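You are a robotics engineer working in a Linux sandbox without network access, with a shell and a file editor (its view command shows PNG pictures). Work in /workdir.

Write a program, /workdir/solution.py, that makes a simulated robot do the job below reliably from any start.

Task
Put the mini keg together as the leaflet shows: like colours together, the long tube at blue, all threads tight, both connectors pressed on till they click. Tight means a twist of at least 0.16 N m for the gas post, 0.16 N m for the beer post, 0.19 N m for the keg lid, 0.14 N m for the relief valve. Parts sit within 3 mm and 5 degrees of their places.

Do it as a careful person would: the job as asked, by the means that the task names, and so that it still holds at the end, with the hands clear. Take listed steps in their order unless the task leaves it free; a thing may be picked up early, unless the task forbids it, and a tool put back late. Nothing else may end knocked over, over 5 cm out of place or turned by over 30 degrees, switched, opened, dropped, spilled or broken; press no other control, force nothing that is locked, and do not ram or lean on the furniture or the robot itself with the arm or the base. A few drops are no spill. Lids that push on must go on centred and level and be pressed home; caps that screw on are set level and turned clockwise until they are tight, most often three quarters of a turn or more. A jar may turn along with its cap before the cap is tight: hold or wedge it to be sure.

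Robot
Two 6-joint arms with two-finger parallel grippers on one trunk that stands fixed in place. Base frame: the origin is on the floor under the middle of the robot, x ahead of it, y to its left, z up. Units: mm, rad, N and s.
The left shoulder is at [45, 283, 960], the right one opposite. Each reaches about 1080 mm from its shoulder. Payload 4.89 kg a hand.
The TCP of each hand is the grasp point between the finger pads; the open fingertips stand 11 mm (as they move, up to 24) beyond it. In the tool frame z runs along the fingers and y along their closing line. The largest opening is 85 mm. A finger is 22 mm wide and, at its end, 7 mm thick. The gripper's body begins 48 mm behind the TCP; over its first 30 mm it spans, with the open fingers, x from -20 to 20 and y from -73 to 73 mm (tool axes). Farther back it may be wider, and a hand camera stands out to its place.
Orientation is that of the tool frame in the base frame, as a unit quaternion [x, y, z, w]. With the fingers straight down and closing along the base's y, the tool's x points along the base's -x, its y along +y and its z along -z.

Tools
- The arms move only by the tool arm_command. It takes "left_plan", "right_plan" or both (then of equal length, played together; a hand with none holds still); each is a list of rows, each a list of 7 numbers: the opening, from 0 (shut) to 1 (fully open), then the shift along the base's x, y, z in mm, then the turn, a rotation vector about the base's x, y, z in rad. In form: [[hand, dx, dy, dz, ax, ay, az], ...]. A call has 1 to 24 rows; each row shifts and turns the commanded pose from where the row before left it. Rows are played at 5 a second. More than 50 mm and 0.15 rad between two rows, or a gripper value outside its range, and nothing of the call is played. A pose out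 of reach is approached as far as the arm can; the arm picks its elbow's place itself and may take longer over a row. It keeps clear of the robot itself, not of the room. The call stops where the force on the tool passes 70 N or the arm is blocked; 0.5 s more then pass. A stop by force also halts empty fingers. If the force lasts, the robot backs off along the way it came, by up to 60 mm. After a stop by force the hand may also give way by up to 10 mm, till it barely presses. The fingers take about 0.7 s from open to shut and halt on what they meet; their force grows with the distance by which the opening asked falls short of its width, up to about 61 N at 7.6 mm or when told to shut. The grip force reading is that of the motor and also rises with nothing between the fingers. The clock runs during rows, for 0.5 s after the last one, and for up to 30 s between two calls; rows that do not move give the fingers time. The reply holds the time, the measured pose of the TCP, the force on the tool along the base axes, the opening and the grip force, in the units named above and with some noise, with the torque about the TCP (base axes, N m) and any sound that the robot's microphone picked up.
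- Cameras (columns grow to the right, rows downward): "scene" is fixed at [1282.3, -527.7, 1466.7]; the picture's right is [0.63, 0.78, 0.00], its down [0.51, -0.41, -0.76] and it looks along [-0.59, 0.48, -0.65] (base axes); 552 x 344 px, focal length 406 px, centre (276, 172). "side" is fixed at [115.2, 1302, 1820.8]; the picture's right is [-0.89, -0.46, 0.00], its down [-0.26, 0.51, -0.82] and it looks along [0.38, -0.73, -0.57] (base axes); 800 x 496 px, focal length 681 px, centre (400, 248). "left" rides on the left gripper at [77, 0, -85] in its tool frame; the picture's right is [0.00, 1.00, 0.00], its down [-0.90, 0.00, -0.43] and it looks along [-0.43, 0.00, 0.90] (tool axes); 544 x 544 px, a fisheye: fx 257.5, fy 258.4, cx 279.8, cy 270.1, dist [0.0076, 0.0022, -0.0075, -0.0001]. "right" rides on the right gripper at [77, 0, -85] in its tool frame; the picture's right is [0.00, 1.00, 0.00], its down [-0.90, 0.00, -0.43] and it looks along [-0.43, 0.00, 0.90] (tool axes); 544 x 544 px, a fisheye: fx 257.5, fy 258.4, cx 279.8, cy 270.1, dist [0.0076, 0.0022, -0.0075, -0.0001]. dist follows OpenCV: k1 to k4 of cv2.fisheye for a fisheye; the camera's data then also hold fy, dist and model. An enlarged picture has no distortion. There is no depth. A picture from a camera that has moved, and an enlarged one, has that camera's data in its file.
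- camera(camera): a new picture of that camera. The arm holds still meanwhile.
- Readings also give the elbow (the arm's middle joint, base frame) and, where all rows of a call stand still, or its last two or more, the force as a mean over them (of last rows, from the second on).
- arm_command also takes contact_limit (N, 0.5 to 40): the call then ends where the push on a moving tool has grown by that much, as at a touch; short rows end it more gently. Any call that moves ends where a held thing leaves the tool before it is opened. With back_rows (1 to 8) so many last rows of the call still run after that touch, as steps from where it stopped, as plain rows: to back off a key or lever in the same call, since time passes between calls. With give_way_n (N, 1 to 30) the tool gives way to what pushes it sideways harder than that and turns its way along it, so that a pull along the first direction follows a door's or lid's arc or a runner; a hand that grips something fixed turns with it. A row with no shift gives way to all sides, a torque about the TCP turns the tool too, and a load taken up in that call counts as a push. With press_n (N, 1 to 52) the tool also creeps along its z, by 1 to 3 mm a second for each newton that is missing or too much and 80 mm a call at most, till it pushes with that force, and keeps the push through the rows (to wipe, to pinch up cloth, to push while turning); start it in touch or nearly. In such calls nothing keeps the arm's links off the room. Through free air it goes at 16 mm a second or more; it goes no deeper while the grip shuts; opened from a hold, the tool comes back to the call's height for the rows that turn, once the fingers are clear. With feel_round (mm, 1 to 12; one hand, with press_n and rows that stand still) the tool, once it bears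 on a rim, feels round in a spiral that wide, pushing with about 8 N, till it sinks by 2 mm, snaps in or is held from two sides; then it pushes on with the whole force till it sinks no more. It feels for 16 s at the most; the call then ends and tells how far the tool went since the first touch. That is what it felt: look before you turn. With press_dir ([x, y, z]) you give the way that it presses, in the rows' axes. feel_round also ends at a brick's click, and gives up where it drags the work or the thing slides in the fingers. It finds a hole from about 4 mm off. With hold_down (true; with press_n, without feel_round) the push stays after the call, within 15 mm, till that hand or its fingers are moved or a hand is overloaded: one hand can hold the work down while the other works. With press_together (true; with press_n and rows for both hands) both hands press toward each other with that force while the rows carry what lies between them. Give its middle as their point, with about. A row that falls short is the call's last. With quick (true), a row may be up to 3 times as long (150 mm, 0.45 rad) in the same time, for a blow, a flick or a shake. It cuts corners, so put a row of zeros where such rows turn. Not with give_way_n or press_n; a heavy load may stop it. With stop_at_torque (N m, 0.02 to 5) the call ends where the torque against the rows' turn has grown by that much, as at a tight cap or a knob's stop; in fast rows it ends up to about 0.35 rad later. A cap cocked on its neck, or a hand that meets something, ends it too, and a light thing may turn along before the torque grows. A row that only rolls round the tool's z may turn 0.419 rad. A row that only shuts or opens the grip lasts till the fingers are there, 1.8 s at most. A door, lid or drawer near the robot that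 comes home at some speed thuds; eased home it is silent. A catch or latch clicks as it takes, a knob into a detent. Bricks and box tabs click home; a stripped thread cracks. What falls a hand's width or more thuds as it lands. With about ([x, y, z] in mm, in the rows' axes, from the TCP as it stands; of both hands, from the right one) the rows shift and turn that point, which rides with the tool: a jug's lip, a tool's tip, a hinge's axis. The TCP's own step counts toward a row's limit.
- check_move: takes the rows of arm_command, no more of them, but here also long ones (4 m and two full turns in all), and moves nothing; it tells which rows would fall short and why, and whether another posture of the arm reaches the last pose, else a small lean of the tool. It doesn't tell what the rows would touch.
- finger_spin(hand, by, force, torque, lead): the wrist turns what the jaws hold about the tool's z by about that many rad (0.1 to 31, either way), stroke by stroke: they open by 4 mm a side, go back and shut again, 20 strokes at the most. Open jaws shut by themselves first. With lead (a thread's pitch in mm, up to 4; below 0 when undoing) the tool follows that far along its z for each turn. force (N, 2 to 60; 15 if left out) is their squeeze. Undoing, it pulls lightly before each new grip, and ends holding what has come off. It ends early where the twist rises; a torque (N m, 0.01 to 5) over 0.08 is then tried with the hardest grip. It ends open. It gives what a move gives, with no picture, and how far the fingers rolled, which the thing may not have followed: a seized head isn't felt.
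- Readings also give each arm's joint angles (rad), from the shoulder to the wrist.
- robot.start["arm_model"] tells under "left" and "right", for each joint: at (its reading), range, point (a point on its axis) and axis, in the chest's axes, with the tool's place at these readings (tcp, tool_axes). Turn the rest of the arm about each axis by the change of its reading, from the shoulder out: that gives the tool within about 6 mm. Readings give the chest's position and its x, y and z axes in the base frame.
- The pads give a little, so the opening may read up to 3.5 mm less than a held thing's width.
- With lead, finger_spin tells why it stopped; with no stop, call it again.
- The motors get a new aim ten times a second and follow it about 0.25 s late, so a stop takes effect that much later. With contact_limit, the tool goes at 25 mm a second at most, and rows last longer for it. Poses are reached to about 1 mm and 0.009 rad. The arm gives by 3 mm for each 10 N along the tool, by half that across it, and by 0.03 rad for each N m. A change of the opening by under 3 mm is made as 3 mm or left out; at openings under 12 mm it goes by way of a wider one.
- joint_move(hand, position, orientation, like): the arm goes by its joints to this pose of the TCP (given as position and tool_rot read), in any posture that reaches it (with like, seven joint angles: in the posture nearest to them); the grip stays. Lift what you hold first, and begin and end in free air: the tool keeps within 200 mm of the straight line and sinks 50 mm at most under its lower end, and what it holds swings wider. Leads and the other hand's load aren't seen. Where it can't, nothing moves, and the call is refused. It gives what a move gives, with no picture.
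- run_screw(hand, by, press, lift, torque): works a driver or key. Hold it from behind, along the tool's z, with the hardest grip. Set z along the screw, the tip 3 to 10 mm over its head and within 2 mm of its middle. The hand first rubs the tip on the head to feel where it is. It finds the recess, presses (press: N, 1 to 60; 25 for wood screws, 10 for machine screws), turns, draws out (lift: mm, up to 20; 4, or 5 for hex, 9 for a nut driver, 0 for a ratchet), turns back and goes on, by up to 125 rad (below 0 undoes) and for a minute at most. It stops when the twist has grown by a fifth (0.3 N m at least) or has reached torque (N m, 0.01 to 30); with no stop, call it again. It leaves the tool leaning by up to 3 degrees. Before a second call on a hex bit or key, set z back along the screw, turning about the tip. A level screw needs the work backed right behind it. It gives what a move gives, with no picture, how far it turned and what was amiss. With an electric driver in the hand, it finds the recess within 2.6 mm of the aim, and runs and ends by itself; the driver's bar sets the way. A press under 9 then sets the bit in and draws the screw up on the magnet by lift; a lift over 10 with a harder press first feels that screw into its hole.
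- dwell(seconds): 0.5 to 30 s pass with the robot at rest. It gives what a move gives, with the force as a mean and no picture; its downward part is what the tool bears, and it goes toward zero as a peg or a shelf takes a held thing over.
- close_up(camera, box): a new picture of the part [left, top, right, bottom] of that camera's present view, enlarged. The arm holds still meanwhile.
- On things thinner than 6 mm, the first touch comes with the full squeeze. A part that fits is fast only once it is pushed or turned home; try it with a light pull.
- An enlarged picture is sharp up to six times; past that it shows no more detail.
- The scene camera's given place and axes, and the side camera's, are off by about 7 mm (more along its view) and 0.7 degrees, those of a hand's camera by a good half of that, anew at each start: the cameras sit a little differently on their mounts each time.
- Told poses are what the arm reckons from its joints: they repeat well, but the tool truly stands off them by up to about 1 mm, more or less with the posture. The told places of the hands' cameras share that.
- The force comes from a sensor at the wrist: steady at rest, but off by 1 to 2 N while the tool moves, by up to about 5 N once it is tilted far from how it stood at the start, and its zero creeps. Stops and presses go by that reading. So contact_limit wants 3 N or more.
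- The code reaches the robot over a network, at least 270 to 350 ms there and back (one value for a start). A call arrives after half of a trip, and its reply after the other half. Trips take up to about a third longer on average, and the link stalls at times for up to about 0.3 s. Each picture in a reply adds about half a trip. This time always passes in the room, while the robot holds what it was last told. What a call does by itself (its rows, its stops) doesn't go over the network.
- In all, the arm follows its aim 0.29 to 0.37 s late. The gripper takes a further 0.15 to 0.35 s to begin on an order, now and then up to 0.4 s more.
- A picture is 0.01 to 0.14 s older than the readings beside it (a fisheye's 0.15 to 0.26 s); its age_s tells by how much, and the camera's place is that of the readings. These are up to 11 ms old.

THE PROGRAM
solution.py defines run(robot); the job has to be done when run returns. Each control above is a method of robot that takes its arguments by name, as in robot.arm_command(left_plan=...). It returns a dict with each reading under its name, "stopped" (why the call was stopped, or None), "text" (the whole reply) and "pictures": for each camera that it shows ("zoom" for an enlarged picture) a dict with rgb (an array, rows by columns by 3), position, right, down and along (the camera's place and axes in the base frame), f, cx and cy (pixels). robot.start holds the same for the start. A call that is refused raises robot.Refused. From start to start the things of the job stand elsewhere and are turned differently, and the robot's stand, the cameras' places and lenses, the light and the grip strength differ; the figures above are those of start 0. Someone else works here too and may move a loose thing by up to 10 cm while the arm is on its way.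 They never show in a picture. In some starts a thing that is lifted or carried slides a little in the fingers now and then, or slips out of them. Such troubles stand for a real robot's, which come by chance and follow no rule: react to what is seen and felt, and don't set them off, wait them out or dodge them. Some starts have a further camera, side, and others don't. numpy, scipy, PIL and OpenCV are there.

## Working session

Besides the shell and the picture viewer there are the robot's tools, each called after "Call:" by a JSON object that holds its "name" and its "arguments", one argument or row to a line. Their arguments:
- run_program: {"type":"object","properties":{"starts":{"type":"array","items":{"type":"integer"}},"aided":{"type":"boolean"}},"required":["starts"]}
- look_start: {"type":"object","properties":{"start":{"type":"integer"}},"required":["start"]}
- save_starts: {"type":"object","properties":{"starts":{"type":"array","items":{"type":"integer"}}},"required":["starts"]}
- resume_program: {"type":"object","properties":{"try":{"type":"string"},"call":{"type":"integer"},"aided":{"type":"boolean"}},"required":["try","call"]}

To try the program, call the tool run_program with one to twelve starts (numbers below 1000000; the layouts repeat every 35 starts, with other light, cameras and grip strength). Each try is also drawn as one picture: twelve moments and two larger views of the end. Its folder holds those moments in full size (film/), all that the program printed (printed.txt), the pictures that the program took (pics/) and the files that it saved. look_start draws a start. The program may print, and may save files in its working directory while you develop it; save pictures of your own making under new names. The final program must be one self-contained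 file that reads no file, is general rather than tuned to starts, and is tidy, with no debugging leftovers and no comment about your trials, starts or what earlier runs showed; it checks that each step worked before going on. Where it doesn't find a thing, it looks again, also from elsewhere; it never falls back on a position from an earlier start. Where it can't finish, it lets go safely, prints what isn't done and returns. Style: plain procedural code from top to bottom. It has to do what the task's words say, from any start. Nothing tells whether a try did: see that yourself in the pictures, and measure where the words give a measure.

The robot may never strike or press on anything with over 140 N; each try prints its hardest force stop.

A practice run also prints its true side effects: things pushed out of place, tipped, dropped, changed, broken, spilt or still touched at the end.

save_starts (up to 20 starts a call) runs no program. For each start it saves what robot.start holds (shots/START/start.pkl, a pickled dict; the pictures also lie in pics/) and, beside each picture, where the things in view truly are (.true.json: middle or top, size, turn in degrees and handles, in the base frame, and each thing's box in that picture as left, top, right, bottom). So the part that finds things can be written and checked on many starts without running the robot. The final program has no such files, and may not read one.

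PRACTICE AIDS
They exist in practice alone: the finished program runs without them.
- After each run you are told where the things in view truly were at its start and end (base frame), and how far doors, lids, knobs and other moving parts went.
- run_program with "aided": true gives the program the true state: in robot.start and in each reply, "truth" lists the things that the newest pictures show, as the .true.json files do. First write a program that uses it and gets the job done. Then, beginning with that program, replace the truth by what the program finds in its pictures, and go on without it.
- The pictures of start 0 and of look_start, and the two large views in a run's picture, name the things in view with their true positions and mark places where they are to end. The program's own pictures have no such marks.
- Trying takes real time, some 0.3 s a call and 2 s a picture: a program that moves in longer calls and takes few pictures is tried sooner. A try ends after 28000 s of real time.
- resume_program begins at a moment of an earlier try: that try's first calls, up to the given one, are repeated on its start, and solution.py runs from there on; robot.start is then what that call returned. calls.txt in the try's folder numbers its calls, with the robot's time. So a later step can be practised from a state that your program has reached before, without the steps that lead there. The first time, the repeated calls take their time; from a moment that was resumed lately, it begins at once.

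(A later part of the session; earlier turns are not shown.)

View /tmp/m229b.png

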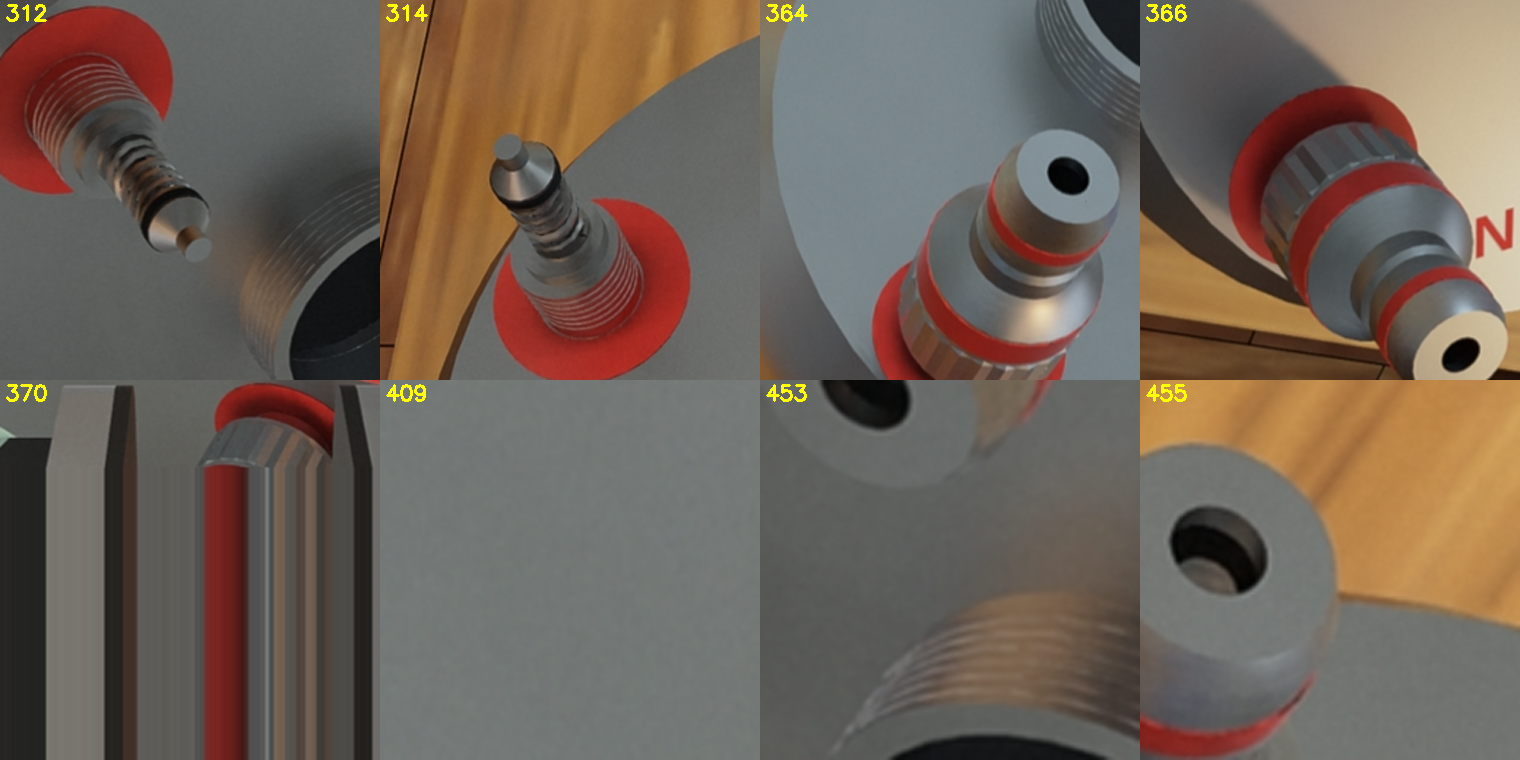

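```bash
cd /workdir; cmp solution.py dev/sol_057_final.py && echo final; cat runs/058_start*/printed.txt | grep -c "left the fingers"; cat runs/058_start*/printed.txt | grep -c "slid in"
```

```text
final
14
3
```

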